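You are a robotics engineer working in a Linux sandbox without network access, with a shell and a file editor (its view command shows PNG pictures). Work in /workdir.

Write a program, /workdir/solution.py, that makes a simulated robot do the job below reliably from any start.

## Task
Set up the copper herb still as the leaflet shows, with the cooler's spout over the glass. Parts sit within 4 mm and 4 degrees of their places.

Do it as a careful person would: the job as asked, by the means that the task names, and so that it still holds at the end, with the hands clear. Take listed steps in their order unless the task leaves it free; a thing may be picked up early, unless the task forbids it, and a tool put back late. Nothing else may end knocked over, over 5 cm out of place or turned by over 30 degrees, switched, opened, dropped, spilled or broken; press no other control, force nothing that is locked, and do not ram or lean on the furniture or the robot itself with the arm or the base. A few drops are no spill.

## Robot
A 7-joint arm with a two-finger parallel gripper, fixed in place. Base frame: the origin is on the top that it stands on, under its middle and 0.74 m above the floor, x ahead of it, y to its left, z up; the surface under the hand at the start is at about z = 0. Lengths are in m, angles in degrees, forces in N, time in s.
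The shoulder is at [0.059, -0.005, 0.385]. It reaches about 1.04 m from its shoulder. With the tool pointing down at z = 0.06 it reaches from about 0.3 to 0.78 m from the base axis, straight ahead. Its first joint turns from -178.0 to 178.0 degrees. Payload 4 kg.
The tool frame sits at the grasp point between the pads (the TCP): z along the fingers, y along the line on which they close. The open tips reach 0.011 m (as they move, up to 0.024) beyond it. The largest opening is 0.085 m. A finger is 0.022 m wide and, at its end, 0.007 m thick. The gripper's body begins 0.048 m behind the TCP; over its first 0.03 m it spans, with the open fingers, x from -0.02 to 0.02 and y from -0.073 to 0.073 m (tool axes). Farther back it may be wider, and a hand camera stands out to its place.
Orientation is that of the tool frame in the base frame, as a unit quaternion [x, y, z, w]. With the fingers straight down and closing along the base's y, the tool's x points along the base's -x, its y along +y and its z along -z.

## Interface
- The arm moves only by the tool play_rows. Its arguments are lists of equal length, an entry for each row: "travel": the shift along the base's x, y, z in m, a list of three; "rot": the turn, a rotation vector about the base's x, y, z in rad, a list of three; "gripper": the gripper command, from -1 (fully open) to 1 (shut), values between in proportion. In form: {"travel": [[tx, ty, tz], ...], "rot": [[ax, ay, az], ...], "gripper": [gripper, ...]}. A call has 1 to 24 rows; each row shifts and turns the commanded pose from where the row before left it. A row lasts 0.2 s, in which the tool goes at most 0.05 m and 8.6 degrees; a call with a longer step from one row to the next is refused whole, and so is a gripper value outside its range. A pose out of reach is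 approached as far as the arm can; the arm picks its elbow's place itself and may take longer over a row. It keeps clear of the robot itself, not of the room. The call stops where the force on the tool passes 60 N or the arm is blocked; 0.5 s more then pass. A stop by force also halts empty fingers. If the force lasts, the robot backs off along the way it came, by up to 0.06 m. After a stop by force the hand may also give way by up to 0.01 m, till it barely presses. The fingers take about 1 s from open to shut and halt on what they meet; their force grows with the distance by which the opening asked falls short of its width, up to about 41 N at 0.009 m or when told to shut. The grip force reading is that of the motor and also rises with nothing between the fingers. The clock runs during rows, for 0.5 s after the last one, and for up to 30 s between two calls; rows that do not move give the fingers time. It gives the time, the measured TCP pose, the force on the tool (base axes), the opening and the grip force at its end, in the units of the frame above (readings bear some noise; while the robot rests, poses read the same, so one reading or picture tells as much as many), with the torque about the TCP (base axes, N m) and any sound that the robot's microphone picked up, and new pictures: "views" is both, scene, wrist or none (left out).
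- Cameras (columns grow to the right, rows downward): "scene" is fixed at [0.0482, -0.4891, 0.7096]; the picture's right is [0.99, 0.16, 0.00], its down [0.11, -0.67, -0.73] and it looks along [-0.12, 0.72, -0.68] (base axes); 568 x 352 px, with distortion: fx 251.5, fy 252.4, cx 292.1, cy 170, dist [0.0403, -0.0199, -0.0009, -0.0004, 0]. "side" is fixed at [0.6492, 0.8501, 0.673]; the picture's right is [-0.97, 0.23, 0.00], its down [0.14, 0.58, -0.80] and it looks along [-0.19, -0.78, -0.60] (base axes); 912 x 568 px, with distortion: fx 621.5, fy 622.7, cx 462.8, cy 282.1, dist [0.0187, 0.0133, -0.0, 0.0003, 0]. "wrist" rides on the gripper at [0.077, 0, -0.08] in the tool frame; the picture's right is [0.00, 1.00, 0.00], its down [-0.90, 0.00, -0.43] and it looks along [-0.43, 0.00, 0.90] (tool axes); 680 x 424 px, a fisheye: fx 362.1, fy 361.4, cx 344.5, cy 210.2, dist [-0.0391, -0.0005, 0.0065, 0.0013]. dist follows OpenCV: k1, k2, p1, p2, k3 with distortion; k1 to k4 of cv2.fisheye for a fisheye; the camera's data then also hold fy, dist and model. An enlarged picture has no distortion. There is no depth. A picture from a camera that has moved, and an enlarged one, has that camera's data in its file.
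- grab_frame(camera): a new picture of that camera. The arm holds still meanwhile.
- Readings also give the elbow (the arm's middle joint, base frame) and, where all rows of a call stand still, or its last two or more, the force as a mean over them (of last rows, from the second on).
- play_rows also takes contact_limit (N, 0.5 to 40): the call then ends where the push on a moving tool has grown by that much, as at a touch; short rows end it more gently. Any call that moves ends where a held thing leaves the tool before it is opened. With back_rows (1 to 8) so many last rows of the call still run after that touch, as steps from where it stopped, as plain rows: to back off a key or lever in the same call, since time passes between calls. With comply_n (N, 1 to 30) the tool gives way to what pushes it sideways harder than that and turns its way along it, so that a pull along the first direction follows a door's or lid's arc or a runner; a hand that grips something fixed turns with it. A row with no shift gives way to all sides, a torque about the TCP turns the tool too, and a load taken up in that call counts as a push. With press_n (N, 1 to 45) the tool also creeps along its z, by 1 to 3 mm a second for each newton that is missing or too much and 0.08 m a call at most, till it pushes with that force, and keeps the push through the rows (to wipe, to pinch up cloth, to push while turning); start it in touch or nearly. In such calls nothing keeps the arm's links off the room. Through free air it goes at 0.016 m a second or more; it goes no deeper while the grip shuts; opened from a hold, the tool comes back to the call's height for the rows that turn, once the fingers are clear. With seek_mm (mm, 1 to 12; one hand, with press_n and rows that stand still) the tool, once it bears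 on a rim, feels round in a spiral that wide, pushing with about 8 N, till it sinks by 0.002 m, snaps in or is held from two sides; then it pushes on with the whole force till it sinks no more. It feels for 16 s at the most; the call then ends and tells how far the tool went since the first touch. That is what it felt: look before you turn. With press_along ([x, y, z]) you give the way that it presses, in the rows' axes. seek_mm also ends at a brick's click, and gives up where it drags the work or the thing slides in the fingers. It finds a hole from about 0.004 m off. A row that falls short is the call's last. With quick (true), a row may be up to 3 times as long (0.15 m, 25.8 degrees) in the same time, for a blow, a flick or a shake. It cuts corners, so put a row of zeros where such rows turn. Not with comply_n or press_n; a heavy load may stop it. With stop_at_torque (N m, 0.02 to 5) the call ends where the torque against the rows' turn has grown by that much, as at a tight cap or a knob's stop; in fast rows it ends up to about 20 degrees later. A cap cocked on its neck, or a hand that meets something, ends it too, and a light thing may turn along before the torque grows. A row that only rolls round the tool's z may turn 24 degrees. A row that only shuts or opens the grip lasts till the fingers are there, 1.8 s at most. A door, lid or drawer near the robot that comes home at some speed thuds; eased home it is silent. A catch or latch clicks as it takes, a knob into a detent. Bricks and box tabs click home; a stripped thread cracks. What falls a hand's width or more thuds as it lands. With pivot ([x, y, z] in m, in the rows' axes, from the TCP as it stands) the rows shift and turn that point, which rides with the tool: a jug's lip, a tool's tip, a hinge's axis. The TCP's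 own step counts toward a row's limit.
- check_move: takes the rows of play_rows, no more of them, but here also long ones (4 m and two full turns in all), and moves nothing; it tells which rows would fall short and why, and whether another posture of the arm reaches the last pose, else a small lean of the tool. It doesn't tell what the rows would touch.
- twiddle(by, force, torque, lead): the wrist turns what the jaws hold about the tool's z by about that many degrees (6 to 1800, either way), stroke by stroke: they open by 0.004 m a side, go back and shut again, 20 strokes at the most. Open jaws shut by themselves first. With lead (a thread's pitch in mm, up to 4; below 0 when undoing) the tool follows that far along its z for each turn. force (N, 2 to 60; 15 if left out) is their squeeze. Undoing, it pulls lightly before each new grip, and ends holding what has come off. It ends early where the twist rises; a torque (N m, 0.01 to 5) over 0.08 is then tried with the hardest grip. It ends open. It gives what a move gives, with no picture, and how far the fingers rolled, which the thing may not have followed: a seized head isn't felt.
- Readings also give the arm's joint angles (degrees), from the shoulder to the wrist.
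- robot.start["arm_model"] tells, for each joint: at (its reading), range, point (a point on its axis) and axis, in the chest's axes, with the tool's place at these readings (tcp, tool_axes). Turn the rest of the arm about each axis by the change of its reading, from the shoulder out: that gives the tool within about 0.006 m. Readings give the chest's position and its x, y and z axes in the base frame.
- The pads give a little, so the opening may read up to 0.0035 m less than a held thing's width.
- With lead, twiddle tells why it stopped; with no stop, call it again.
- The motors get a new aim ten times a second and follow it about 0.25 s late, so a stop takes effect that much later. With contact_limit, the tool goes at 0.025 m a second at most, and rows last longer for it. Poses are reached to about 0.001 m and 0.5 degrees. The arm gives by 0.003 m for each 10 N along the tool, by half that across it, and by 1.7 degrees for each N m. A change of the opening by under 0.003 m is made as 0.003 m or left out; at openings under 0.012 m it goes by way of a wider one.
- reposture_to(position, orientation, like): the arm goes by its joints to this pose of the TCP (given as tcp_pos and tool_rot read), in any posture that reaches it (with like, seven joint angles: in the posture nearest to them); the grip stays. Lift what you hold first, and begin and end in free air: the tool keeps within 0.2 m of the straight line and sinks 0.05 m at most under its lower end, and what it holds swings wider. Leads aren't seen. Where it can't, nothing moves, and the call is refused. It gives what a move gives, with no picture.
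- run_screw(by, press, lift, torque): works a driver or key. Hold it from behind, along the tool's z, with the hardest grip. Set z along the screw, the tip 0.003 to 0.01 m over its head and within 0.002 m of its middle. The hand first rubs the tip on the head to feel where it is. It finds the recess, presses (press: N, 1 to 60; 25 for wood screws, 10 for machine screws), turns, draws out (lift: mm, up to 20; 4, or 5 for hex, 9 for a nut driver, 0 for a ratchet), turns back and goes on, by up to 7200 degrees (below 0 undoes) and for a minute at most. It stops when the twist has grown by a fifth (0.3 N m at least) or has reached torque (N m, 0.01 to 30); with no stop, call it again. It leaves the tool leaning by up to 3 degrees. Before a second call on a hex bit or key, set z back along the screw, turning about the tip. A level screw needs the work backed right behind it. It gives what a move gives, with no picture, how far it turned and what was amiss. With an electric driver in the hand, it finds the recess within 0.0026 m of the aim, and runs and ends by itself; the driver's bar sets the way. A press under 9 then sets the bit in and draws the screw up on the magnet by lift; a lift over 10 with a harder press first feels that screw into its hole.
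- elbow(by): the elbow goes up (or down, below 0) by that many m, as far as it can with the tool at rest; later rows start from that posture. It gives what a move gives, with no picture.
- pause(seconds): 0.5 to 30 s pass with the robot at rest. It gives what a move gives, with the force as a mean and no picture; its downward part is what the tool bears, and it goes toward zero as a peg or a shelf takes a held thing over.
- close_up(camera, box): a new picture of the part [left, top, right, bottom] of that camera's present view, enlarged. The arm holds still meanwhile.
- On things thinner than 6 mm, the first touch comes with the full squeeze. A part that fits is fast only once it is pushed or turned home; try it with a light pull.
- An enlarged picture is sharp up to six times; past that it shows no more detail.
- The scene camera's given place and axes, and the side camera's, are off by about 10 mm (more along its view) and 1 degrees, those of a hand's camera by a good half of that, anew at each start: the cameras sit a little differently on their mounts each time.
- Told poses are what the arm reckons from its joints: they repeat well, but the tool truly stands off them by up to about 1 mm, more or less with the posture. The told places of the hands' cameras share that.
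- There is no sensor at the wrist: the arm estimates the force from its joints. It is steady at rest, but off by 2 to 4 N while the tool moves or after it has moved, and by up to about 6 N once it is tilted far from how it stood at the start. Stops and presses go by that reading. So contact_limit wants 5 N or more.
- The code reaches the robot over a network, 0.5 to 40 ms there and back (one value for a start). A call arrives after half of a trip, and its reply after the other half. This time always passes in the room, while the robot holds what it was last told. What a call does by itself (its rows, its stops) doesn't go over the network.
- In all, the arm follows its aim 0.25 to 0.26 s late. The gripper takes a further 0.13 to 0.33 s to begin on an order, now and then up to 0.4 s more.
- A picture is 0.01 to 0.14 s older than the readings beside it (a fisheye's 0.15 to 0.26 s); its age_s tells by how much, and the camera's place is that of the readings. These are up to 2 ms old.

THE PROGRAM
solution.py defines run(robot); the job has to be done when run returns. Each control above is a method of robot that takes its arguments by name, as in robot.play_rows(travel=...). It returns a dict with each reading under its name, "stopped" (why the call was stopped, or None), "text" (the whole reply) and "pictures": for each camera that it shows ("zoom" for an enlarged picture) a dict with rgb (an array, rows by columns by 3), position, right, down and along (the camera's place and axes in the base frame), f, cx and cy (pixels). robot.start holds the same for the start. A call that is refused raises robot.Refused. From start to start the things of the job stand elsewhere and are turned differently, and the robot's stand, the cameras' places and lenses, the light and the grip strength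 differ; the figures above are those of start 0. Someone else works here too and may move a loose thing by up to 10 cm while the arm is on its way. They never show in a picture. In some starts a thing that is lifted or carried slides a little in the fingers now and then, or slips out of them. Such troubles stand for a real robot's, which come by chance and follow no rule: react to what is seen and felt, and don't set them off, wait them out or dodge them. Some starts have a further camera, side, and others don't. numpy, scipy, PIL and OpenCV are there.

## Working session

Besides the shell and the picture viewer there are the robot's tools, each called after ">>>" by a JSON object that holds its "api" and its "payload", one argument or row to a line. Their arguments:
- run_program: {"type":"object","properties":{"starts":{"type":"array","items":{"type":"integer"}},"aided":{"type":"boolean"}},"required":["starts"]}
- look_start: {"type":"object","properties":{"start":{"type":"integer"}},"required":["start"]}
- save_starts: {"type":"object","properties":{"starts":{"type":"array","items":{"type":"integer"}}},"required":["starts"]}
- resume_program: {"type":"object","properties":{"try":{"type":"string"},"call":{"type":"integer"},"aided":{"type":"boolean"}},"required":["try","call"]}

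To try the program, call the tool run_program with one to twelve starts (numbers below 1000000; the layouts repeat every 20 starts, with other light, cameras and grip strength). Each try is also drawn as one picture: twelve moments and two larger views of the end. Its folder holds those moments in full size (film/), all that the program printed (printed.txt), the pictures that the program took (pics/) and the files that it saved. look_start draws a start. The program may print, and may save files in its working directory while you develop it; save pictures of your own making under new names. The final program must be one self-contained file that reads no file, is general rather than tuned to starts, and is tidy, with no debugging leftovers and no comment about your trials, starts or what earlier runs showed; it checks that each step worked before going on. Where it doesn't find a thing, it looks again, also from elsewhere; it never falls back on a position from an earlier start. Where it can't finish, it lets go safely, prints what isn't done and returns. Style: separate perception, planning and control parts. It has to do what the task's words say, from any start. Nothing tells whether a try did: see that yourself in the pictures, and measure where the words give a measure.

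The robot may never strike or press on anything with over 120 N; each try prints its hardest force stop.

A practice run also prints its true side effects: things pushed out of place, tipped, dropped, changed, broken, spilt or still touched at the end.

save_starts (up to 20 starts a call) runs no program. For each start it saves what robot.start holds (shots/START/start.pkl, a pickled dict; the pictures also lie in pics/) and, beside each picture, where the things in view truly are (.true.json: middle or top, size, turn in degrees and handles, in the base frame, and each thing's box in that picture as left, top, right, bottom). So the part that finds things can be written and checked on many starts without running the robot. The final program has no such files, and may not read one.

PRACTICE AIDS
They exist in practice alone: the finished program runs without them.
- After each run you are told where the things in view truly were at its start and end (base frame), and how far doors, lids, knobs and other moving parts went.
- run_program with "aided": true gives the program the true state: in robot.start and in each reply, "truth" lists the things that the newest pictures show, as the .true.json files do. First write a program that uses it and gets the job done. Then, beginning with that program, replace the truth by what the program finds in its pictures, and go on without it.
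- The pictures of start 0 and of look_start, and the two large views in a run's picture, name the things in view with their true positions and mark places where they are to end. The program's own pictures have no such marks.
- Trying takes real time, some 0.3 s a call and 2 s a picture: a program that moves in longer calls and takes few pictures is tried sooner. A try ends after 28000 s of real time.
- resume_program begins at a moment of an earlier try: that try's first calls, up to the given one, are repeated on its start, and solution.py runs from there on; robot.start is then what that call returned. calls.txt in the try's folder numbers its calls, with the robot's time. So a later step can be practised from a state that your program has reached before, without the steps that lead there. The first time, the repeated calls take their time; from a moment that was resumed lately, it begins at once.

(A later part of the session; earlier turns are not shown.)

```bash
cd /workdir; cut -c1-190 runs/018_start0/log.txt
```

```text
#49 t77 base still base e0.56 c0.99 n2816 lean 0.0 err [-0.1  0.3 -0. ] yaw -0.3 tilt 0
#49 t77 PRINT       pot 4 [(0.35, 0.4, 0.99, 0), (0.05, 0.08, 0.44, 0), (0.05, 0.08, 0.43, 0), (0.02, 0.05, 0.39, 0)]
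#49 t77 cand pot e0.40 c0.99 n1211 lean 0.0 err [-0.9 -0.1  0. ] yaw 0.0 tilt 0
#49 t77 found pot e0.40 c0.99 n1211 lean 0.0 err [-0.9 -0.1  0. ] yaw 0.0 tilt 0
#49 t77 PRINT       dome 4 [(0.51, 0.44, 0.91, 0), (0.08, 0.1, 0.63, 0), (0.06, 0.09, 0.58, 0), (0.04, 0.05, 0.44, 0)]
#49 t77 cand dome e0.44 c0.91 n564 lean 0.0 err [-1.   0.4  0. ] yaw 0.0 tilt 0
#49 t77 found dome e0.44 c0.91 n564 lean 0.0 err [-1.   0.4  0. ] yaw 0.0 tilt 0
#49 t77 PRINT       cooler 4 [(0.23, 0.29, 0.87, 0), (0.02, 0.04, 0.7, 0), (0.02, 0.06, 0.14, 0), (0.01, 0.05, 0.01, 0)]
#49 t77 cand cooler e0.29 c0.86 n1032 lean 0.0 err [ 0.  -0.1  0. ] yaw 0.4 tilt 0
#49 t77 found cooler e0.29 c0.86 n1032 lean 0.0 err [ 0.  -0.1  0. ] yaw 0.4 tilt 0
#49 t77 PRINT       pipe 4 [(0.29, 0.33, 0.91, 0), (0.21, 0.24, 0.9, 0), (0.07, 0.12, 0.55, 0), (0.07, 0.1, 0.55, 0)]
#49 t77 cand pipe e0.33 c0.91 n713 lean 0.0 err [-0.4  0.3 -0. ] yaw 0.0 tilt 0
#49 t77 found pipe e0.33 c0.91 n713 lean 0.0 err [-0.4  0.3 -0. ] yaw 0.0 tilt 0
#49 t77 PRINT       pot stand 4 [(0.27, 0.34, 0.91, 0), (0.02, 0.05, 0.4, 0), (0.01, 0.03, 0.33, 0), (0.01, 0.02, 0.25, 0)]
#49 t77 cand pot stand e0.34 c0.91 n1999 lean 0.0 err [-0.2 -0.1  0. ] yaw 0.0 tilt 0
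#49 t77 found pot stand e0.34 c0.91 n1999 lean 0.0 err [-0.2 -0.1  0. ] yaw 0.0 tilt 0
#49 t77 PRINT       herb basket 4 [(0.37, 0.39, 0.58, 0), (0.07, 0.11, 0.47, 0), (0.0, 0.01, 0.08, 0), (0.0, 0.0, 0.0, 0)]
#49 t77 cand herb basket e0.39 c0.58 n862 lean 0.0 err [0.1 0.4 0. ] yaw 0.0 tilt 0
#49 t77 found herb basket e0.39 c0.58 n862 lean 0.0 err [0.1 0.4 0. ] yaw 0.0 tilt 0
#49 t77 PRINT       spirit burner 4 [(0.44, 0.46, 0.95, 0), (0.02, 0.07, 0.41, 0), (0.01, 0.05, 0.43, 0), (0.0, 0.01, 0.14, 0)]
#49 t77 cand spirit burner e0.46 c0.95 n651 lean 0.0 err [-0.7 -0.3  0. ] yaw 0.0 tilt 0
#49 t77 found spirit burner e0.46 c0.95 n651 lean 0.0 err [-0.7 -0.3  0. ] yaw 0.0 tilt 0
#49 t77 PRINT       glass 4 [(0.32, 0.39, 0.69, 0), (0.04, 0.06, 0.57, 0), (0.02, 0.04, 0.33, 0), (0.02, 0.05, 0.31, 0)]
#49 t77 cand glass e0.39 c0.69 n731 lean 0.0 err [-0.8 -0.7  0. ] yaw 0.0 tilt 0
#49 t77 found glass e0.39 c0.69 n731 lean 0.0 err [-0.8 -0.7  0. ] yaw 0.0 tilt 0
#49 t77 plan spirit burner cost 0.2 depth 8 lean 0>0 tool 12>12
#54 t102 hover spirit burner e0.61 c0.89 n244 lean 0.0 err [-1.  -0.3  0. ] yaw 0.0 tilt 0
#57 t108 open spirit burner e0.60 c0.92 n214 lean 0.0 err [-1.  -0.   0.2] yaw 0.0 tilt 0
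#60 t111 shut spirit burner e0.56 c0.90 n170 lean 0.0 err [-0.6  0.5  0.2] yaw 0.0 tilt 0
#64 t118    hand kept 0.608 free 0.611 clarity 0.56 [ 0.1 -0.1  0.2] [-0.2  0.1 -0. ]
#64 t118 above spirit burner e0.61 c0.72 n170 lean 0.4 err [-0.8  0.7  0.8] yaw 0.0 tilt 0 change [ 0.  -0.   0.1] [-0.  0.  0.]
#66 t122 touch spirit burner [ 0.4 -0.   0.3] [-0.3  1.9  1. ] True
#68 t123    hand kept 0.609 free 0.615 clarity 0.56 [ 0. -0.  0.] [-0.3  0.1  0. ]
#68 t123 touch spirit burner e0.61 c0.74 n139 lean 0.2 err [0.1 0.2 0.3] yaw 0.0 tilt 0 change [ 0. -0.  0.] [-0.  0.  0.]
#72 t129 done spirit burner e0.63 c0.81 n214 lean 0.0 err [-0.2 -0.1  0. ] yaw 0.0 tilt 0
#72 t129 plan glass cost 3.6 depth 6 lean 0>0 tool 12>12
#78 t140 hover glass e0.43 c0.94 n326 lean 0.0 err [-0.6  0.2  0.1] yaw 0.0 tilt 0
#81 t146 open glass e0.48 c0.98 n326 lean 0.0 err [-0.2  0.5  0.3] yaw 0.0 tilt 0
#84 t149 shut glass e0.47 c0.98 n270 lean 0.0 err [-0.   0.6  0.4] yaw 0.0 tilt 0
#90 t163    hand kept 0.338 free 0.342 clarity 0.47 [-0.1  0.2  0.1] [ 0.1 -0.   0. ]
#90 t163 above glass e0.34 c0.71 n270 lean 0.1 err [-0.9 -0.4  0.9] yaw 0.0 tilt 0 change [ 0.  -0.  -0.1] [-0. -0. -0.]
#92 t169 touch glass [-0.1 -0.7  0.7] [-0.3  0.   1.5] True
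#94 t170    hand kept 0.357 free 0.359 clarity 0.47 [-0.2  0.3  0.3] [0.1 0.1 0.1]
#94 t170 touch glass e0.36 c0.77 n254 lean 0.1 err [-1.  -0.5  0.7] yaw 0.0 tilt 0 change [0.1 0.  0. ] [ 0.  -0.1  0. ]
#98 t178 done glass e0.32 c0.76 n265 lean 0.0 err [-0.7 -0.5  0.2] yaw 0.0 tilt 0
#98 t178 plan pot stand cost 0.9 depth 8 lean 0>0 tool 12>12
#103 t190 hover pot stand e0.56 c0.97 n809 lean 0.0 err [-0.1 -0.1 -0. ] yaw 0.0 tilt 0
#106 t196 open pot stand e0.53 c1.00 n646 lean 0.0 err [ 0.5 -0.1 -0. ] yaw 0.0 tilt 0
#109 t199 shut pot stand e0.52 c1.00 n591 lean 0.0 err [ 0.3 -0.2  0. ] yaw 0.0 tilt 0
#114 t209    hand kept 0.495 free 0.496 clarity 0.52 [0.  0.  0.1] [-0.  0. -0.]
#114 t209 above pot stand e0.50 c0.96 n591 lean 0.2 err [-0.2  0.4  0.3] yaw 0.0 tilt 0 change [-0.  -0.   0.1] [ 0. -0. -0.]
#116 t214 touch pot stand [0.4 0.  0.4] [ 0.2  1.6 -1.7] True
#118 t215    hand kept 0.466 free 0.472 clarity 0.52 [-0.1  0.1 -0.1] [-0.1  0.1  0.1]
#118 t215 touch pot stand e0.47 c0.99 n501 lean 0.0 err [0.1 0.2 0.4] yaw 0.0 tilt 0 change [ 0.1  0.  -0.1] [0.  0.  0.1]
#122 t222 done pot stand e0.54 c1.00 n678 lean 0.0 err [-0.1  0.2  0.1] yaw 0.0 tilt 0
#122 t222 plan pot cost 0.3 depth 7 lean 0>0 tool 12>12
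#127 t232 hover pot e0.57 c0.89 n387 lean 0.0 err [-1.  -0.5 -0. ] yaw 0.0 tilt 0
#130 t238 open pot e0.56 c0.94 n380 lean 0.0 err [-1.1  0.   0.3] yaw 0.0 tilt 0
#133 t241 shut pot e0.61 c0.94 n294 lean 0.0 err [-0.2  0.1  0.4] yaw 0.0 tilt 0
#137 t249    hand kept 0.613 free 0.611 clarity 0.61 [0.  0.  0.1] [-0. -0. -0.]
#137 t249 above pot e0.61 c0.84 n292 lean 0.0 err [-0.3 -0.2  0.7] yaw 0.0 tilt 0 change [ 0. -0.  0.] [-0.  0. -0.]
#139 t253 touch pot [0.1 0.1 0.7] [-0.8  1.1 -3.1] True
#141 t254    hand kept 0.617 free 0.617 clarity 0.61 [0.  0.1 0.1] [ 0.1 -0.  -0. ]
#141 t254 touch pot e0.62 c0.83 n292 lean 0.1 err [-0.8  0.2  0.8] yaw 0.0 tilt 0 change [ 0. -0.  0.] [-0. -0. -0.]
#145 t260 done pot e0.59 c0.86 n386 lean 0.0 err [-0.8  0.1  0.2] yaw 0.0 tilt 0
#145 t260 plan herb basket cost 3.2 depth 28 lean 0>0 tool 34>34
#151 t273 hover herb basket e0.56 c0.65 n268 lean 0.0 err [-0.5 -0.4 -0.2] yaw 0.0 tilt 0
#154 t278 open herb basket e0.53 c0.43 n238 lean 0.0 err [-0.6 -0.2 -0.1] yaw 0.0 tilt 0
#157 t281 shut herb basket e0.51 c0.38 n221 lean 0.0 err [-1.  -0.8 -0.1] yaw 0.0 tilt 0
#163 t296    hand kept 0.529 free 0.530 clarity 0.51 [-0.1  0.1 -0. ] [ 0.1  0.1 -0. ]
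#163 t296 above herb basket e0.53 c0.47 n220 lean 0.4 err [-0.2 -1.4  0.1] yaw 0.0 tilt 0 change [ 0.  0. -0.] [ 0. -0. -0.]
#165 t303 touch herb basket [0.1 0.  0.2] [-0.2  1.   1.9] True
#167 t304    hand kept 0.512 free 0.513 clarity 0.51 [-0.1  0.  -0. ] [ 0.1  0.1 -0.2]
#167 t304 touch herb basket e0.51 c0.42 n221 lean 0.2 err [ 0.4 -1.   0.2] yaw 0.0 tilt 0 change [ 0.  0. -0.] [ 0. -0. -0.]
#171 t310 done herb basket e0.56 c0.69 n246 lean 0.0 err [ 0.5 -1.2 -0. ] yaw 0.0 tilt 0
#171 t310 plan dome cost 2.5 depth 9 lean 0>0 tool 34>34
#176 t321 hover dome e0.53 c0.89 n254 lean 0.0 err [-0.8  0.3  0.4] yaw 0.0 tilt 0
#179 t326 open dome e0.53 c1.00 n258 lean 0.0 err [0.2 0.2 0.5] yaw 0.0 tilt 0
#182 t329 shut dome e0.51 c0.98 n223 lean 0.0 err [0.4 0.5 0.8] yaw 0.0 tilt 1
#187 t342    hand kept 0.449 free 0.467 clarity 0.51 [-0.1  0.3  0.1] [ 0.3 -0.2  1. ]
#187 t342 above dome e0.45 c0.97 n221 lean 0.3 err [-0.6 -0.1  1. ] yaw 0.0 tilt 0 change [ 0.1  0.  -0. ] [ 0.  -0.1  0. ]
#189 t346 touch dome [0.  0.1 0.7] [-1.6  2.4 -0.1] True
#191 t347    hand kept 0.481 free 0.482 clarity 0.51 [-0.1  0.2  0.1] [ 0.2 -0.2  0.9]
#191 t347 touch dome e0.48 c0.97 n212 lean 0.4 err [0.2 0.7 0.7] yaw 0.0 tilt 0 change [0.1 0.  0. ] [ 0.  -0.1  0. ]
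#195 t353 done dome e0.56 c0.88 n252 lean 0.0 err [-0.2 -0.7  0.1] yaw 0.0 tilt 0
#195 t353 plan cooler cost 1.5 depth 16 lean 0>0 tool 24>24
#200 t365 hover cooler e0.53 c0.91 n406 lean 0.0 err [ 0.3 -0.2  0.1] yaw 0.1 tilt 0
#203 t370 open cooler e0.52 c0.98 n415 lean 0.0 err [ 0.8 -0.4  0.3] yaw 0.2 tilt 0
#206 t374 shut cooler e0.52 c0.98 n333 lean 0.0 err [ 0.1 -0.5  0.3] yaw -0.1 tilt 0
#211 t386    hand kept 0.532 free 0.535 clarity 0.52 [ 0.1 -0.4 -0. ] [-0.1 -0.1  0.2]
#211 t386 above cooler e0.53 c0.99 n333 lean 0.3 err [-0.5 -0.1  0.3] yaw -0.2 tilt 0 change [-0.1  0.1  0.1] [0.  0.1 0.1]
#213 t392 touch cooler [ 0.2 -0.1  0.2] [-1.4  1.5 -2.7] True
#215 t393    hand kept 0.512 free 0.525 clarity 0.52 [-0.2  0.5  0.1] [0.4 0.2 0. ]
#215 t393 touch cooler e0.51 c0.94 n294 lean 0.1 err [ 0.  -0.2  0.7] yaw -0.2 tilt 0 change [ 0.1 -0.  -0.1] [-0.  -0.1  0. ]
#219 t399 done cooler e0.55 c0.87 n367 lean 0.0 err [-0.   0.3  0.5] yaw -0.3 tilt 0
#219 t399 plan pipe cost 1.7 depth 12 lean 0>0 tool 24>24
#223 t406 hover pipe e0.57 c1.00 n247 lean 0.0 err [-0.2  0.4  0.4] yaw 0.1 tilt 0
#226 t411 open pipe e0.49 c1.00 n228 lean 0.0 err [-0.7 -0.1  0.3] yaw -0.0 tilt 0
#229 t414 shut pipe e0.39 c1.00 n115 lean 0.0 err [-0.1  0.5  0.5] yaw 0.4 tilt 0
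#234 t423    hand kept 0.432 free 0.427 clarity 0.39 [-1.1  0.8  0.2] [ 0.7  1.1 -0. ]
#234 t423 above pipe e0.43 c1.00 n130 lean 0.2 err [0.8 0.1 0.9] yaw 0.4 tilt 0 change [ 0.1 -0.   0. ] [ 0.  -0.1  0.3]
#236 t428 touch pipe [ 0.9 -0.3  0.3] [-0.5  2.1  0. ] True
#238 t429    hand kept 0.441 free 0.477 clarity 0.39 [0.  0.2 0.9] [ 0.6  0.5 -0.1]
#238 t429 touch pipe e0.48 c1.00 n121 lean 0.8 err [ 1.4 -0.   1.2] yaw 0.4 tilt 0 change [ 0.1 -0.1  0.9] [ 0.1 -0.8 -0.1]
#242 t435 done pipe e0.59 c1.00 n248 lean 0.0 err [ 1.  -0.2  0.3] yaw 0.4 tilt 0
#252 t453 review pipe e0.60 c0.98 n512 lean 0.8 err [ 0.2 -0.4  0.7] yaw 0.7 tilt 0 change [0.2 0.7 0.4] [-0.6 -0.4  0.3]
#252 t453 review cooler e0.55 c0.93 n836 lean 0.2 err [-0.2  0.3  0.3] yaw -0.2 tilt 0 change [ 0.1  0.2 -0.2] [ 0.1 -0.2  0.1]
#252 t453 review dome e0.60 c0.91 n508 lean 0.1 err [-0.1 -0.8  0. ] yaw 0.0 tilt 0 change [-0.1 -0.1 -0.1] [0.1 0.  0. ]
#252 t453 review herb basket e0.49 c0.67 n103 lean 1.3 err [ 0.2  0.  -0.2] yaw 0.0 tilt 0 change [ 0.3  0.1 -0.1] [-0.2 -1.3  0. ]
#252 t453 review pot e0.60 c0.99 n704 lean 0.1 err [-0.6 -0.1 -0.3] yaw 0.0 tilt 0 change [-0.1 -0.3 -0.5] [-0.  -0.1  0. ]
#252 t453 review pot stand e0.34 c0.94 n538 lean 0.1 err [-0.4 -1.   0.8] yaw 0.0 tilt 0 change [-0.1  1.2  0.7] [ 0.   0.1 -0. ]
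#252 t453 review glass e0.25 c0.77 n455 lean 0.2 err [-1.1 -0.7  0.6] yaw 0.0 tilt 0 change [-0.1  0.5  0.4] [0.  0.2 0. ]
#252 t453 review spirit burner e0.00 c0.00 n0 lean 0.0 err [-0.2 -0.1  0. ] yaw 0.0 tilt 0 change [-0.  0. -0.] [0. 0. 0.]
#252 t453 review still base e0.51 c0.95 n1419 lean 0.0 err [-0.1  0.1  0.2] yaw -0.3 tilt 0 change [-0.1  0.2  0.2] [-0.  0.  0.]
#252 t453 PRINT The still is set up.
```

```bash
cd /workdir && cut -c1-190 runs/018_start7/log.txt | sed -n '18,120p'
```

```text
#43 t74 cand herb basket e0.31 c0.59 n715 lean 0.0 err [0.4 0.5 0. ] yaw 0.0 tilt 0
#43 t74 found herb basket e0.31 c0.59 n715 lean 0.0 err [0.4 0.5 0. ] yaw 0.0 tilt 0
#43 t74 PRINT       spirit burner 4 [(0.43, 0.45, 0.91, 0), (0.02, 0.07, 0.24, 0), (0.02, 0.03, 0.58, 0), (-0.0, -0.0, 0.41, 0)]
#43 t74 cand spirit burner e0.45 c0.91 n467 lean 0.0 err [0.1 0.6 0. ] yaw 0.0 tilt 0
#43 t74 found spirit burner e0.45 c0.91 n467 lean 0.0 err [0.1 0.6 0. ] yaw 0.0 tilt 0
#43 t74 PRINT       glass 4 [(0.25, 0.29, 0.66, 0), (0.01, 0.05, 0.15, 0), (0.01, 0.03, 0.31, 0), (0.0, 0.02, 0.19, 0)]
#43 t74 cand glass e0.29 c0.66 n756 lean 0.0 err [ 1.2 -0.5  0. ] yaw 0.0 tilt 0
#43 t74 found glass e0.29 c0.66 n756 lean 0.0 err [ 1.2 -0.5  0. ] yaw 0.0 tilt 0
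#43 t74 tight spirit burner 57.0
#56 t131 plan spirit burner cost 8.9 depth 8 lean 0>0 tool 34>34
#62 t142 hover spirit burner e0.42 c0.88 n228 lean 0.0 err [1.  1.  0.2] yaw 0.0 tilt 0
#65 t148 open spirit burner e0.42 c0.41 n219 lean 0.0 err [ 1.  -0.   0.6] yaw 0.0 tilt 0
#68 t151 shut spirit burner e0.44 c0.40 n172 lean 0.0 err [ 1.5 -0.5  0.8] yaw 0.0 tilt 0
#77 t175 PRINT Setback: the arm can't bring the spirit burner to its place.
#95 t212 PRINT       spirit burner 64 [(0.43, 0.45, 0.89, 0), (0.14, 0.17, 0.76, 140), (0.13, 0.16, 0.76, 140), (0.13, 0.15, 0.81, 140), (0.13, 0.15, 0.76, 140)]
#95 t212 cand spirit burner e0.45 c0.89 n602 lean 0.0 err [-0.   0.9  0. ] yaw 0.0 tilt 0
#95 t212 found spirit burner e0.45 c0.89 n602 lean 0.0 err [-0.   0.9  0. ] yaw 0.0 tilt 0
#106 t239 review still base e0.52 c0.98 n2801 lean 0.2 err [ 0.5 -0.5  0.7] yaw 0.4 tilt 0 change [-0.  -0.1  0.7] [-0.2  0.  -0. ]
#106 t239 plan spirit burner cost 8.5 depth 8 lean 0>0 tool 34>34
#114 t262 PRINT Setback: the arm finds no way to a place.
#130 t297 PRINT       spirit burner 66 [(0.45, 0.47, 0.9, 0), (0.44, 0.47, 0.89, 0), (0.14, 0.15, 0.86, 140), (0.13, 0.16, 0.81, 140), (0.13, 0.15, 0.83, 140)]
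#130 t297 cand spirit burner e0.47 c0.90 n600 lean 0.0 err [0.2 0.9 0. ] yaw 0.0 tilt 0
#130 t297 found spirit burner e0.47 c0.90 n600 lean 0.0 err [0.2 0.9 0. ] yaw 0.0 tilt 0
#130 t297 plan spirit burner cost 10.1 depth 8 lean 0>0 tool 34>34
#136 t312 hover spirit burner e0.44 c0.89 n228 lean 0.0 err [1.  1.2 0.1] yaw 0.0 tilt 0
#139 t318 open spirit burner e0.43 c0.46 n218 lean 0.0 err [1.2 0.7 0.5] yaw 0.0 tilt 0
#142 t321 shut spirit burner e0.44 c0.42 n173 lean 0.0 err [1.6 0.1 0.8] yaw 0.0 tilt 0
#151 t346 PRINT Setback: the arm can't bring the spirit burner to its place.
#168 t391 PRINT       spirit burner 64 [(0.42, 0.43, 0.91, 0), (0.17, 0.19, 0.83, 140), (0.16, 0.19, 0.83, 140), (0.14, 0.16, 0.83, 140), (0.13, 0.15, 0.9, 140)]
#168 t391 cand spirit burner e0.43 c0.91 n630 lean 0.0 err [0.  0.7 0. ] yaw 0.0 tilt 0
#168 t391 found spirit burner e0.43 c0.91 n630 lean 0.0 err [0.  0.7 0. ] yaw 0.0 tilt 0
#178 t417 review still base e0.51 c0.98 n2772 lean 0.2 err [ 0.4 -0.1  0.6] yaw 0.4 tilt 0 change [0.3 0.2 0.6] [-0.2  0.  -0. ]
#178 t417 plan spirit burner cost 8.8 depth 8 lean 0>0 tool 34>34
#185 t432 hover spirit burner e0.44 c0.87 n228 lean 0.0 err [1.  0.8 0.1] yaw 0.0 tilt 0
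#188 t437 open spirit burner e0.42 c0.42 n218 lean 0.0 err [1.1 0.7 0.5] yaw 0.0 tilt 0
#191 t440 shut spirit burner e0.43 c0.42 n173 lean 0.0 err [1.  0.1 0.8] yaw 0.0 tilt 0
#200 t465 PRINT Setback: the arm can't bring the spirit burner to its place.
#215 t501 PRINT       spirit burner 66 [(0.46, 0.45, 0.92, 0), (0.16, 0.18, 0.85, 140), (0.16, 0.18, 0.84, 140), (0.14, 0.16, 0.85, 140), (0.14, 0.16, 0.81, 140)]
#215 t501 cand spirit burner e0.45 c0.92 n594 lean 0.0 err [-0.5  0.2  0. ] yaw 0.0 tilt 0
#215 t501 found spirit burner e0.45 c0.92 n594 lean 0.0 err [-0.5  0.2  0. ] yaw 0.0 tilt 0
#226 t528 review still base e0.57 c0.97 n2820 lean 0.1 err [ 0.2 -0.4  0. ] yaw 0.4 tilt 0 change [0.  0.3 0. ] [-0.  0.  0.]
#226 t528 plan spirit burner cost 10.0 depth 8 lean 0>0 tool 34>34
#232 t540 hover spirit burner e0.43 c0.89 n228 lean 0.0 err [0.6 0.8 0.2] yaw 0.0 tilt 0
#235 t545 open spirit burner e0.43 c0.42 n218 lean 0.0 err [0.9 0.  0.5] yaw 0.0 tilt 0
#238 t548 shut spirit burner e0.44 c0.41 n175 lean 0.0 err [ 1.4 -0.3  0.7] yaw 0.0 tilt 0
#247 t573 PRINT Setback: the arm can't bring the spirit burner to its place.
#265 t617 PRINT       spirit burner 65 [(0.38, 0.42, 0.87, 0), (0.15, 0.17, 0.82, 140), (0.14, 0.17, 0.75, 140), (0.13, 0.17, 0.76, 140), (0.13, 0.17, 0.74, 140)]
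#265 t617 cand spirit burner e0.42 c0.87 n571 lean 0.0 err [0.4 0.3 0. ] yaw 0.0 tilt 0
#265 t617 found spirit burner e0.42 c0.87 n571 lean 0.0 err [0.4 0.3 0. ] yaw 0.0 tilt 0
#275 t642 review still base e0.49 c0.99 n2819 lean 0.3 err [ 0.5 -0.3  0.6] yaw 0.4 tilt 0 change [0.2 0.  0.6] [-0.3  0.  -0. ]
#275 t642 plan spirit burner cost 10.8 depth 8 lean 0>0 tool 34>34
#279 t650 hover spirit burner e0.44 c0.87 n228 lean 0.0 err [0.6 0.7 0.1] yaw 0.0 tilt 0
#284 t665 PRINT Setback: the hand didn't get through (stopped in row 19: the force on the tool changed by as much as was asked; the commanded pose now lies on the row's line, as far along as
#302 t704 PRINT       spirit burner 65 [(0.41, 0.43, 0.92, 0), (0.13, 0.15, 0.85, 140), (0.13, 0.14, 0.85, 140), (0.13, 0.14, 0.88, 140), (0.12, 0.13, 0.84, 140)]
#302 t704 cand spirit burner e0.43 c0.92 n565 lean 0.0 err [0.4 0.6 0. ] yaw 0.0 tilt 0
#302 t704 found spirit burner e0.43 c0.92 n565 lean 0.0 err [0.4 0.6 0. ] yaw 0.0 tilt 0
#302 t704 plan spirit burner cost 11.7 depth 8 lean 0>0 tool 12>12
#306 t715 hover spirit burner e0.48 c0.91 n244 lean 0.0 err [0.4 1.3 0. ] yaw 0.0 tilt 0
#309 t720 open spirit burner e0.46 c0.83 n214 lean 0.0 err [0.3 1.3 0.3] yaw 0.0 tilt 0
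#312 t724 shut spirit burner e0.47 c0.82 n172 lean 0.0 err [-0.3  0.6  0.5] yaw 0.0 tilt 0
#318 t741    hand kept 0.519 free 0.528 clarity 0.47 [ 0.2 -0.3  0.3] [-0.1 -0.1 -0.1]
#318 t741 above spirit burner e0.52 c0.82 n170 lean 0.3 err [ 0.8 -0.5  0.2] yaw 0.0 tilt 0 change [ 0. -0.  0.] [-0. -0. -0.]
#320 t745 touch spirit burner [0.3 0.  0.4] [-0.8 -1.4  3.1] True
#322 t746    hand kept 0.488 free 0.495 clarity 0.47 [ 0.1 -0.2  0.3] [ 0.   0.  -0.1]
#322 t746 touch spirit burner e0.49 c0.81 n140 lean 0.1 err [1.1 0.3 0.5] yaw 0.0 tilt 0 change [ 0.  -0.   0.1] [ 0.  0. -0.]
#326 t752 done spirit burner e0.49 c0.90 n215 lean 0.0 err [0.9 0.4 0. ] yaw 0.0 tilt 0
#326 t752 plan glass cost 2.3 depth 6 lean 0>0 tool 24>24
#330 t760 hover glass e0.41 c0.21 n258 lean 0.0 err [1.2 0.2 0.2] yaw 0.0 tilt 0
#333 t765 open glass e0.41 c0.56 n326 lean 0.0 err [1.2 0.2 0.6] yaw 0.0 tilt 0
#336 t768 shut glass e0.40 c0.56 n287 lean 0.0 err [0.3 0.1 0.8] yaw 0.0 tilt 0
#341 t778    hand kept 0.238 free 0.239 clarity 0.40 [-0.   0.2 -0. ] [ 0.3 -0.1  0.1]
#341 t778 above glass e0.24 c0.54 n287 lean 0.1 err [ 1.  -0.3  1. ] yaw 0.0 tilt 0 change [ 0.  -0.   0.2] [-0. -0.  0.]
#343 t784 touch glass [ 0.1 -0.   0.6] [-3.6 -1.8 -0.5] True
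#345 t785    hand kept 0.261 free 0.257 clarity 0.40 [-0.   0.3 -0.2] [ 0.3 -0.   0.1]
#345 t785 touch glass e0.33 c0.74 n132 lean 67.5 err [ -7.6 -20.   21.7] yaw 0.0 tilt 0 change [21.7  0.  21.2] [ -0.1 -67.6  -0.1]
#348 t792 touch glass [ 1.6  4.6 19.2] [-1.9  0.4  0.9] True
#350 t794    hand kept 0.025 free 0.103 clarity 0.40 [ 2.6  5.  -4.5] [ 6.1 -3.4  1.7]
#350 t794 touch glass e0.29 c0.00 n38 lean 16.5 err [-0.3 -6.8 17.1] yaw 0.0 tilt 29 change [-7.1  0.   0.3] [ 0.3 17.6 -1.1]
#353 t798 touch glass [-1.4  3.3 19.2] [-0.9  2.2  3.8] True
#355 t798    hand kept 0.001 free 0.045 clarity 0.40 [ 2.1  0.9 -0.5] [ 0.6 -3.6  2.5]
#355 t798 touch glass e0.30 c0.00 n75 lean 30.1 err [ -6.  -22.8  27.2] yaw 0.0 tilt 28 change [9.6 0.1 9.9] [ -0.  -28.5   0.3]
#358 t803 touch glass [ 2.6  2.4 20. ] [-2.5 -0.3  1.1] True
#360 t804    hand kept -0.017 free 0.013 clarity 0.40 [ 2.5  1.4 -1. ] [ 1.2 -4.   4.6]
#360 t804 touch glass e0.33 c0.00 n75 lean 29.8 err [ -6.4 -21.   27. ] yaw 0.0 tilt 28 change [ 9.  -0.3  9.8] [ -0.8 -28.2  -1.3]
#363 t808 touch glass [-0.7  0.  20. ] [0.2 0.7 0.4] True
#365 t808    hand kept 0.009 free 0.034 clarity 0.40 [ 2.5  1.2 -1.2] [ 0.7 -3.9  4.5]
#365 t808 touch glass e0.31 c0.00 n75 lean 30.0 err [ -6.8 -22.7  27.1] yaw 0.0 tilt 28 change [ 9.9 -0.2 10. ] [ -0.5 -28.4  -0.9]
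#368 t812 touch glass [ 1.7  3.2 20. ] [-1.6 -0.5  1.5] True
#370 t814    hand kept -0.000 free 0.036 clarity 0.40 [ 2.7  1.  -0.9] [ 1.9 -4.9  4. ]
#370 t814 touch glass e0.31 c0.00 n79 lean 30.0 err [ -6.8 -22.4  28. ] yaw 0.0 tilt 28 change [10.1 -0.1 10.7] [ -0.2 -28.3  -0.3]
#373 t817 touch glass [ 0.9 -0.9 19.9] [ 0.1 -0.9  1.2] True
#375 t818    hand kept -0.032 free 0.282 clarity 0.40 [2.  5.  7.2] [ 5.9 -2.8 -0.7]
#375 t818 touch glass e0.28 c0.00 n49 lean 5.1 err [-0.7 -8.8 23.9] yaw 0.0 tilt 28 change [-5.1  0.2  7.3] [ 0.6  6.5 -0.8]
#378 t822 touch glass [-0.4  1.  20.8] [-0.2  0.9  1.5] True
#380 t823    hand kept -0.025 free 0.106 clarity 0.40 [ 1.4 -0.   0.1] [ 1.4 -4.  -0.6]
#380 t823 touch glass e0.30 c0.00 n57 lean 24.7 err [-0.5 -5.5 18.5] yaw 0.0 tilt 30 change [-9.  -0.7  1.2] [-1.2 25.   2.7]
#385 t832    hand kept 0.049 free 0.116 clarity 0.40 [ 0.4 -1.2  1. ] [-1.1 -0.5  3.9]
#385 t832 above glass e0.27 c0.48 n258 lean 30.3 err [ 0.7 -1.4 13.2] yaw 0.0 tilt 30 change [-12.5  -0.8  -3.9] [-1.2 30.1  2.5]
#388 t837    hand kept 0.329 free 0.345 clarity 0.40 [ 0.1  0.3 -0.3] [-0.2 -0.2 -1.5]
#388 t837 above glass e0.33 c0.97 n258 lean 0.1 err [ 0.6 -1.4  1.4] yaw 0.0 tilt 0 change [-0. -0. -0.] [ 0.  -0.  -0.1]
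#390 t842 touch glass [ 0.1 -0.1  1.7] [ 0.9 -1.6 -0.6] True
#392 t843    hand kept 0.372 free 0.376 clarity 0.40 [ 0.1  0.3 -0.2] [-0.2 -0.2 -1.3]
#392 t843 touch glass e0.37 c0.97 n259 lean 0.2 err [ 0.2 -1.   1.7] yaw 0.0 tilt 0 change [-0. -0. -0.] [-0.   0.  -0.1]
```

```bash
cd /workdir && cat dev/calls.py; python dev/calls.py runs/018_start7 268 290; grep -v "cand\|found\|PRINT    " runs/018_start12/log.txt | cut -c1-170 | head -12; python dev/calls.py runs/018_start12 40 54; grep -n "basket" runs/018_start7/log.txt | cut -c1-170 | tail -22
```

```text
import pickle,sys
L=pickle.load(open(sys.argv[1]+'/log.pkl','rb'))
std={'stopped','text','time','tcp_pos','tool_rot','wrist_force','moment','grip_width','gripper_force','joint angles','elbow','truth','chest position','chest axes','mean force',"joints allow a turn about the tool's z of",'call','name','tag','tcp','rot','w','pics','cal','poses','held'}
for e in L[int(sys.argv[2]):int(sys.argv[3])+1]:
    print(e['call'],e['name'],e['tag'],e.get('time'),e['tcp'],'w',e['w'],e.get('gripper_force'),e.get('wrist_force'),e.get('stopped'),{k:str(v)[:90] for k,v in e.items() if k not in std} or '')
    if len(sys.argv)>4:
        for t in e.get('truth') or []:
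            if sys.argv[4] in t['name']: print('     ',t['centre'],t['yaw'],t['tilt'])
268 close_up review None [0.3049, -0.0374, 0.2805] w 0.0644 None None None {'1.96 times; it has an f, cx and cy of its own': ''}
269 play_rows review 633.6 [0.3906, -0.2258, 0.3293] w 0.0644 0.0 [-1.2, 0.6, 1.5] None 
270 play_rows review 635.5 [0.3936, -0.2804, 0.2804] w 0.0644 0.0 [0.2, -1.8, 1.3] None 
271 pause review 636.5 [0.3934, -0.2799, 0.2806] w 0.0644 0.1 [0.3, -2.0, 1.2] None 
272 close_up review None [0.3934, -0.2799, 0.2806] w 0.0644 None None None {'1.80 times; it has an f, cx and cy of its own': ''}
273 play_rows review 640.8 [0.4509, -0.1222, 0.2789] w 0.0644 0.1 [-1.8, -1.5, 1.9] None 
274 pause review 641.8 [0.4508, -0.1223, 0.2797] w 0.0644 0.0 [-1.8, -1.9, 1.7] None 
275 close_up review None [0.4508, -0.1223, 0.2797] w 0.0644 None None None {'1.75 times; it has an f, cx and cy of its own': ''}
276 play_rows review 643.9 [0.4508, -0.1223, 0.2796] w 0.0724 0.0 [-1.9, -1.9, 1.8] None 
277 play_rows review 649.1 [0.2478, 0.307, 0.1091] w 0.0724 0.0 [-2.2, 1.2, 0.1] None 
278 pause hover spirit burner 650.1 [0.2481, 0.3068, 0.1094] w 0.0724 0.0 [-2.1, 1.3, 0.2] None 
279 close_up hover spirit burner None [0.2481, 0.3068, 0.1094] w 0.0724 None None None {'5.30 times; it has an f, cx and cy of its own': ''}
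280 play_rows hover spirit burner 654.7 [0.2359, 0.354, 0.0431] w 0.0724 0.7 [-1.0, 1.3, 4.5] stopped in row 19: the force on the tool changed by as much as was asked; the commanded pose now lies on the row's line, as far along as the tool got {'stopped in row 19': 'the force on the tool changed by as much as was asked; the commanded pose now lies on the '}
281 pause hover spirit burner 657.2 [0.2358, 0.3539, 0.0432] w 0.0728 0.4 [-1.0, 1.7, 5.0] None 
282 play_rows hover spirit burner 657.9 [0.2358, 0.3539, 0.0432] w 0.0724 0.3 [-1.1, 1.8, 4.9] None 
283 play_rows hover spirit burner 661.8 [0.2474, 0.3086, 0.1091] w 0.0724 0.1 [-0.2, 0.0, -0.9] None 
284 pause hover spirit burner 665.3 [0.2475, 0.3089, 0.1086] w 0.0724 0.0 [-1.1, 0.3, -0.8] None 
285 play_rows search spirit burner 671.3 [0.2295, 0.326, 0.3296] w 0.0724 0.0 [-1.4, -1.4, 0.9] None 
286 play_rows search spirit burner 676.6 [0.2055, 0.346, 0.3306] w 0.0724 0.1 [1.3, -3.9, -0.8] None 
287 play_rows search spirit burner 678.4 [0.2002, 0.3484, 0.2601] w 0.0724 0.1 [-0.4, -1.8, 2.0] None 
288 pause search spirit burner 679.4 [0.2004, 0.3484, 0.2605] w 0.0724 0.0 [-0.4, -1.8, 2.0] None 
289 grab_frame search spirit burner None [0.2004, 0.3484, 0.2605] w 0.0724 None None None {'taken': ''}
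290 play_rows search spirit burner 683.5 [0.353, 0.2423, 0.4204] w 0.0724 0.1 [-2.0, -0.7, 0.5] None 
#40 t62 base still base e0.53 c0.89 n2753 lean 0.0 err [-0.5 -0.1  0. ] yaw 0.3 tilt 0
#40 t62 plan spirit burner cost 0.2 depth 8 lean 0>0 tool 12>12
#44 t77 hover spirit burner e0.55 c0.93 n245 lean 0.0 err [-0.4 -0.9 -0. ] yaw 0.0 tilt 0
#49 t92 PRINT Setback: the hand didn't get through (stopped in row 18: the force on the tool changed by as much as was asked; the commanded pose now lies on the row's lin
#63 t120 plan spirit burner cost 1.8 depth 8 lean 0>0 tool 12>12
#67 t132 hover spirit burner e0.53 c0.93 n245 lean 0.0 err [-0.2 -0.6 -0.1] yaw 0.0 tilt 0
#70 t138 open spirit burner e0.58 c0.84 n216 lean 0.0 err [-0.3 -0.6 -0.2] yaw 0.0 tilt 0
#73 t141 shut spirit burner e0.57 c0.80 n169 lean 0.0 err [ 0.3 -0.  -0.2] yaw 0.0 tilt 0
#77 t148    hand kept 0.596 free 0.600 clarity 0.57 [ 0.1 -0.1  0.1] [-0.  0. -0.]
#77 t148 above spirit burner e0.60 c0.83 n168 lean 0.1 err [-0.3  0.4 -0.1] yaw 0.0 tilt 0 change [ 0. -0.  0.] [-0.  0. -0.]
#79 t152 touch spirit burner [-0.2  0.4 -0.3] [-0.4 -0.3  0.8] True
#81 t153    hand kept 0.546 free 0.552 clarity 0.57 [-0.  0.  0.] [ 0.1 -0.  -0. ]
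40 close_up base None [0.668, 0.129, 0.2399] w 0.0853 None None None {'1.60 times; it has an f, cx and cy of its own': ''}
41 play_rows near glass 73.0 [0.668, 0.129, 0.2398] w 0.0724 0.1 [-0.1, -0.1, -0.8] None 
42 play_rows near glass 75.9 [0.4272, 0.2119, 0.1219] w 0.0724 0.0 [-0.2, 1.3, 1.2] None 
43 pause hover spirit burner 76.9 [0.428, 0.2117, 0.1219] w 0.0724 0.0 [-0.9, 1.2, 1.0] None 
44 close_up hover spirit burner None [0.428, 0.2117, 0.1219] w 0.0724 None None None {'5.25 times; it has an f, cx and cy of its own': ''}
45 play_rows hover spirit burner 81.4 [0.4133, 0.2211, 0.0413] w 0.0724 0.0 [0.6, 0.5, 1.3] stopped in row 18: the force on the tool changed by as much as was asked; the commanded pose now lies on the row's line, as far along as the tool got {'stopped in row 18': 'the force on the tool changed by as much as was asked; the commanded pose now lies on the '}
46 pause hover spirit burner 83.9 [0.4134, 0.2211, 0.0415] w 0.0724 0.0 [0.5, 0.3, 0.4] None 
47 play_rows hover spirit burner 84.6 [0.4134, 0.2211, 0.0415] w 0.0724 0.0 [0.4, 0.3, 0.4] None 
48 play_rows hover spirit burner 88.3 [0.4282, 0.2124, 0.1205] w 0.0724 0.0 [-0.8, 0.6, -1.3] None 
49 pause hover spirit burner 91.8 [0.4279, 0.2126, 0.1201] w 0.0724 0.1 [-0.8, 0.6, -1.2] None 
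50 play_rows search spirit burner 95.5 [0.467, 0.1253, 0.2344] w 0.0724 0.0 [0.3, 0.5, -0.1] None 
51 pause search spirit burner 96.5 [0.4667, 0.1255, 0.2349] w 0.0724 0.0 [0.6, 0.4, -0.2] None 
52 grab_frame search spirit burner None [0.4667, 0.1255, 0.2349] w 0.0724 None None None {'taken': ''}
53 play_rows search spirit burner 102.1 [0.4171, 0.2881, 0.3299] w 0.0724 0.1 [-0.6, 0.6, -1.6] None 
54 play_rows search spirit burner 104.4 [0.3911, 0.3314, 0.2348] w 0.0724 0.2 [-1.0, -0.7, 0.1] None 
18:#43 t74 cand herb basket e0.31 c0.59 n715 lean 0.0 err [0.4 0.5 0. ] yaw 0.0 tilt 0
19:#43 t74 found herb basket e0.31 c0.59 n715 lean 0.0 err [0.4 0.5 0. ] yaw 0.0 tilt 0
157:#490 t1035 plan herb basket cost 5.0 depth 28 lean 0>0 tool 44>44
158:#495 t1048 hover herb basket e0.42 c0.86 n338 lean 0.0 err [0.6 0.1 0.4] yaw 0.0 tilt 0
159:#498 t1054 open herb basket e0.35 c0.71 n334 lean 0.0 err [ 0.8 -0.4  0.5] yaw 0.0 tilt 0
160:#501 t1057 shut herb basket e0.36 c0.78 n279 lean 0.0 err [ 0.3 -0.3  0.6] yaw 0.0 tilt 0
162:#506 t1062 above herb basket e0.46 c0.78 n279 lean 0.2 err [ 0.7 -0.2  0.6] yaw 0.0 tilt 0 change [-0.  0. -0.] [0.  0.1 0. ]
163:#508 t1066 touch herb basket [ 0.8 -0.5  0.7] [-2.4  0.3  2.3] True
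165:#510 t1067 touch herb basket e0.45 c0.77 n279 lean 0.2 err [ 0.6 -0.4  0.7] yaw 0.0 tilt 0 change [0. 0. 0.] [ 0.  -0.1  0. ]
166:#512 t1072 PRINT Setback: the arm can't bring the herb basket to its place.
167:#528 t1108 PRINT       herb basket 66 [(0.39, 0.37, 0.65, 0), (0.38, 0.37, 0.64, 0), (0.09, 0.12, 0.36, 81), (0.09, 0.12, 0.36, 81), (0.09, 0.12, 0.35, 81)]
168:#528 t1108 cand herb basket e0.37 c0.65 n832 lean 0.0 err [1.  0.7 0. ] yaw 0.0 tilt 0
169:#528 t1108 found herb basket e0.37 c0.65 n832 lean 0.0 err [1.  0.7 0. ] yaw 0.0 tilt 0
175:#540 t1144 plan herb basket cost 5.5 depth 28 lean 0>0 tool 12>12
176:#547 t1160 hover herb basket e0.44 c0.77 n325 lean 0.0 err [0.9 0.2 0.2] yaw 0.0 tilt 0
177:#550 t1165 open herb basket e0.45 c0.68 n320 lean 0.0 err [1.  0.5 0.7] yaw 0.0 tilt 0
178:#553 t1168 shut herb basket e0.42 c0.65 n270 lean 0.0 err [0.3 1.2 0.9] yaw 0.0 tilt 0
180:#558 t1180 above herb basket e0.43 c0.74 n271 lean 0.1 err [ 0.4 -0.6  1. ] yaw 0.0 tilt 0 change [ 0.  0. -0.] [ 0. -0. -0.]
181:#560 t1187 touch herb basket [0.1 0.2 0.8] [-0.7 -0.6  0.5] True
183:#562 t1188 touch herb basket e0.43 c0.71 n229 lean 0.1 err [ 0.4 -0.1  0.9] yaw 0.0 tilt 0 change [-0.   0.   0.1] [ 0. -0. -0.]
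184:#566 t1194 done herb basket e0.47 c0.76 n291 lean 0.0 err [0.1 0.  0.2] yaw 0.0 tilt 0
218:#652 t1347 review herb basket e0.55 c0.77 n35 lean 0.3 err [-0.6 -0.7  0.1] yaw 0.0 tilt 0 change [ 0.7 -0.7 -0.1] [-0.3  0.1 -0. ]
```

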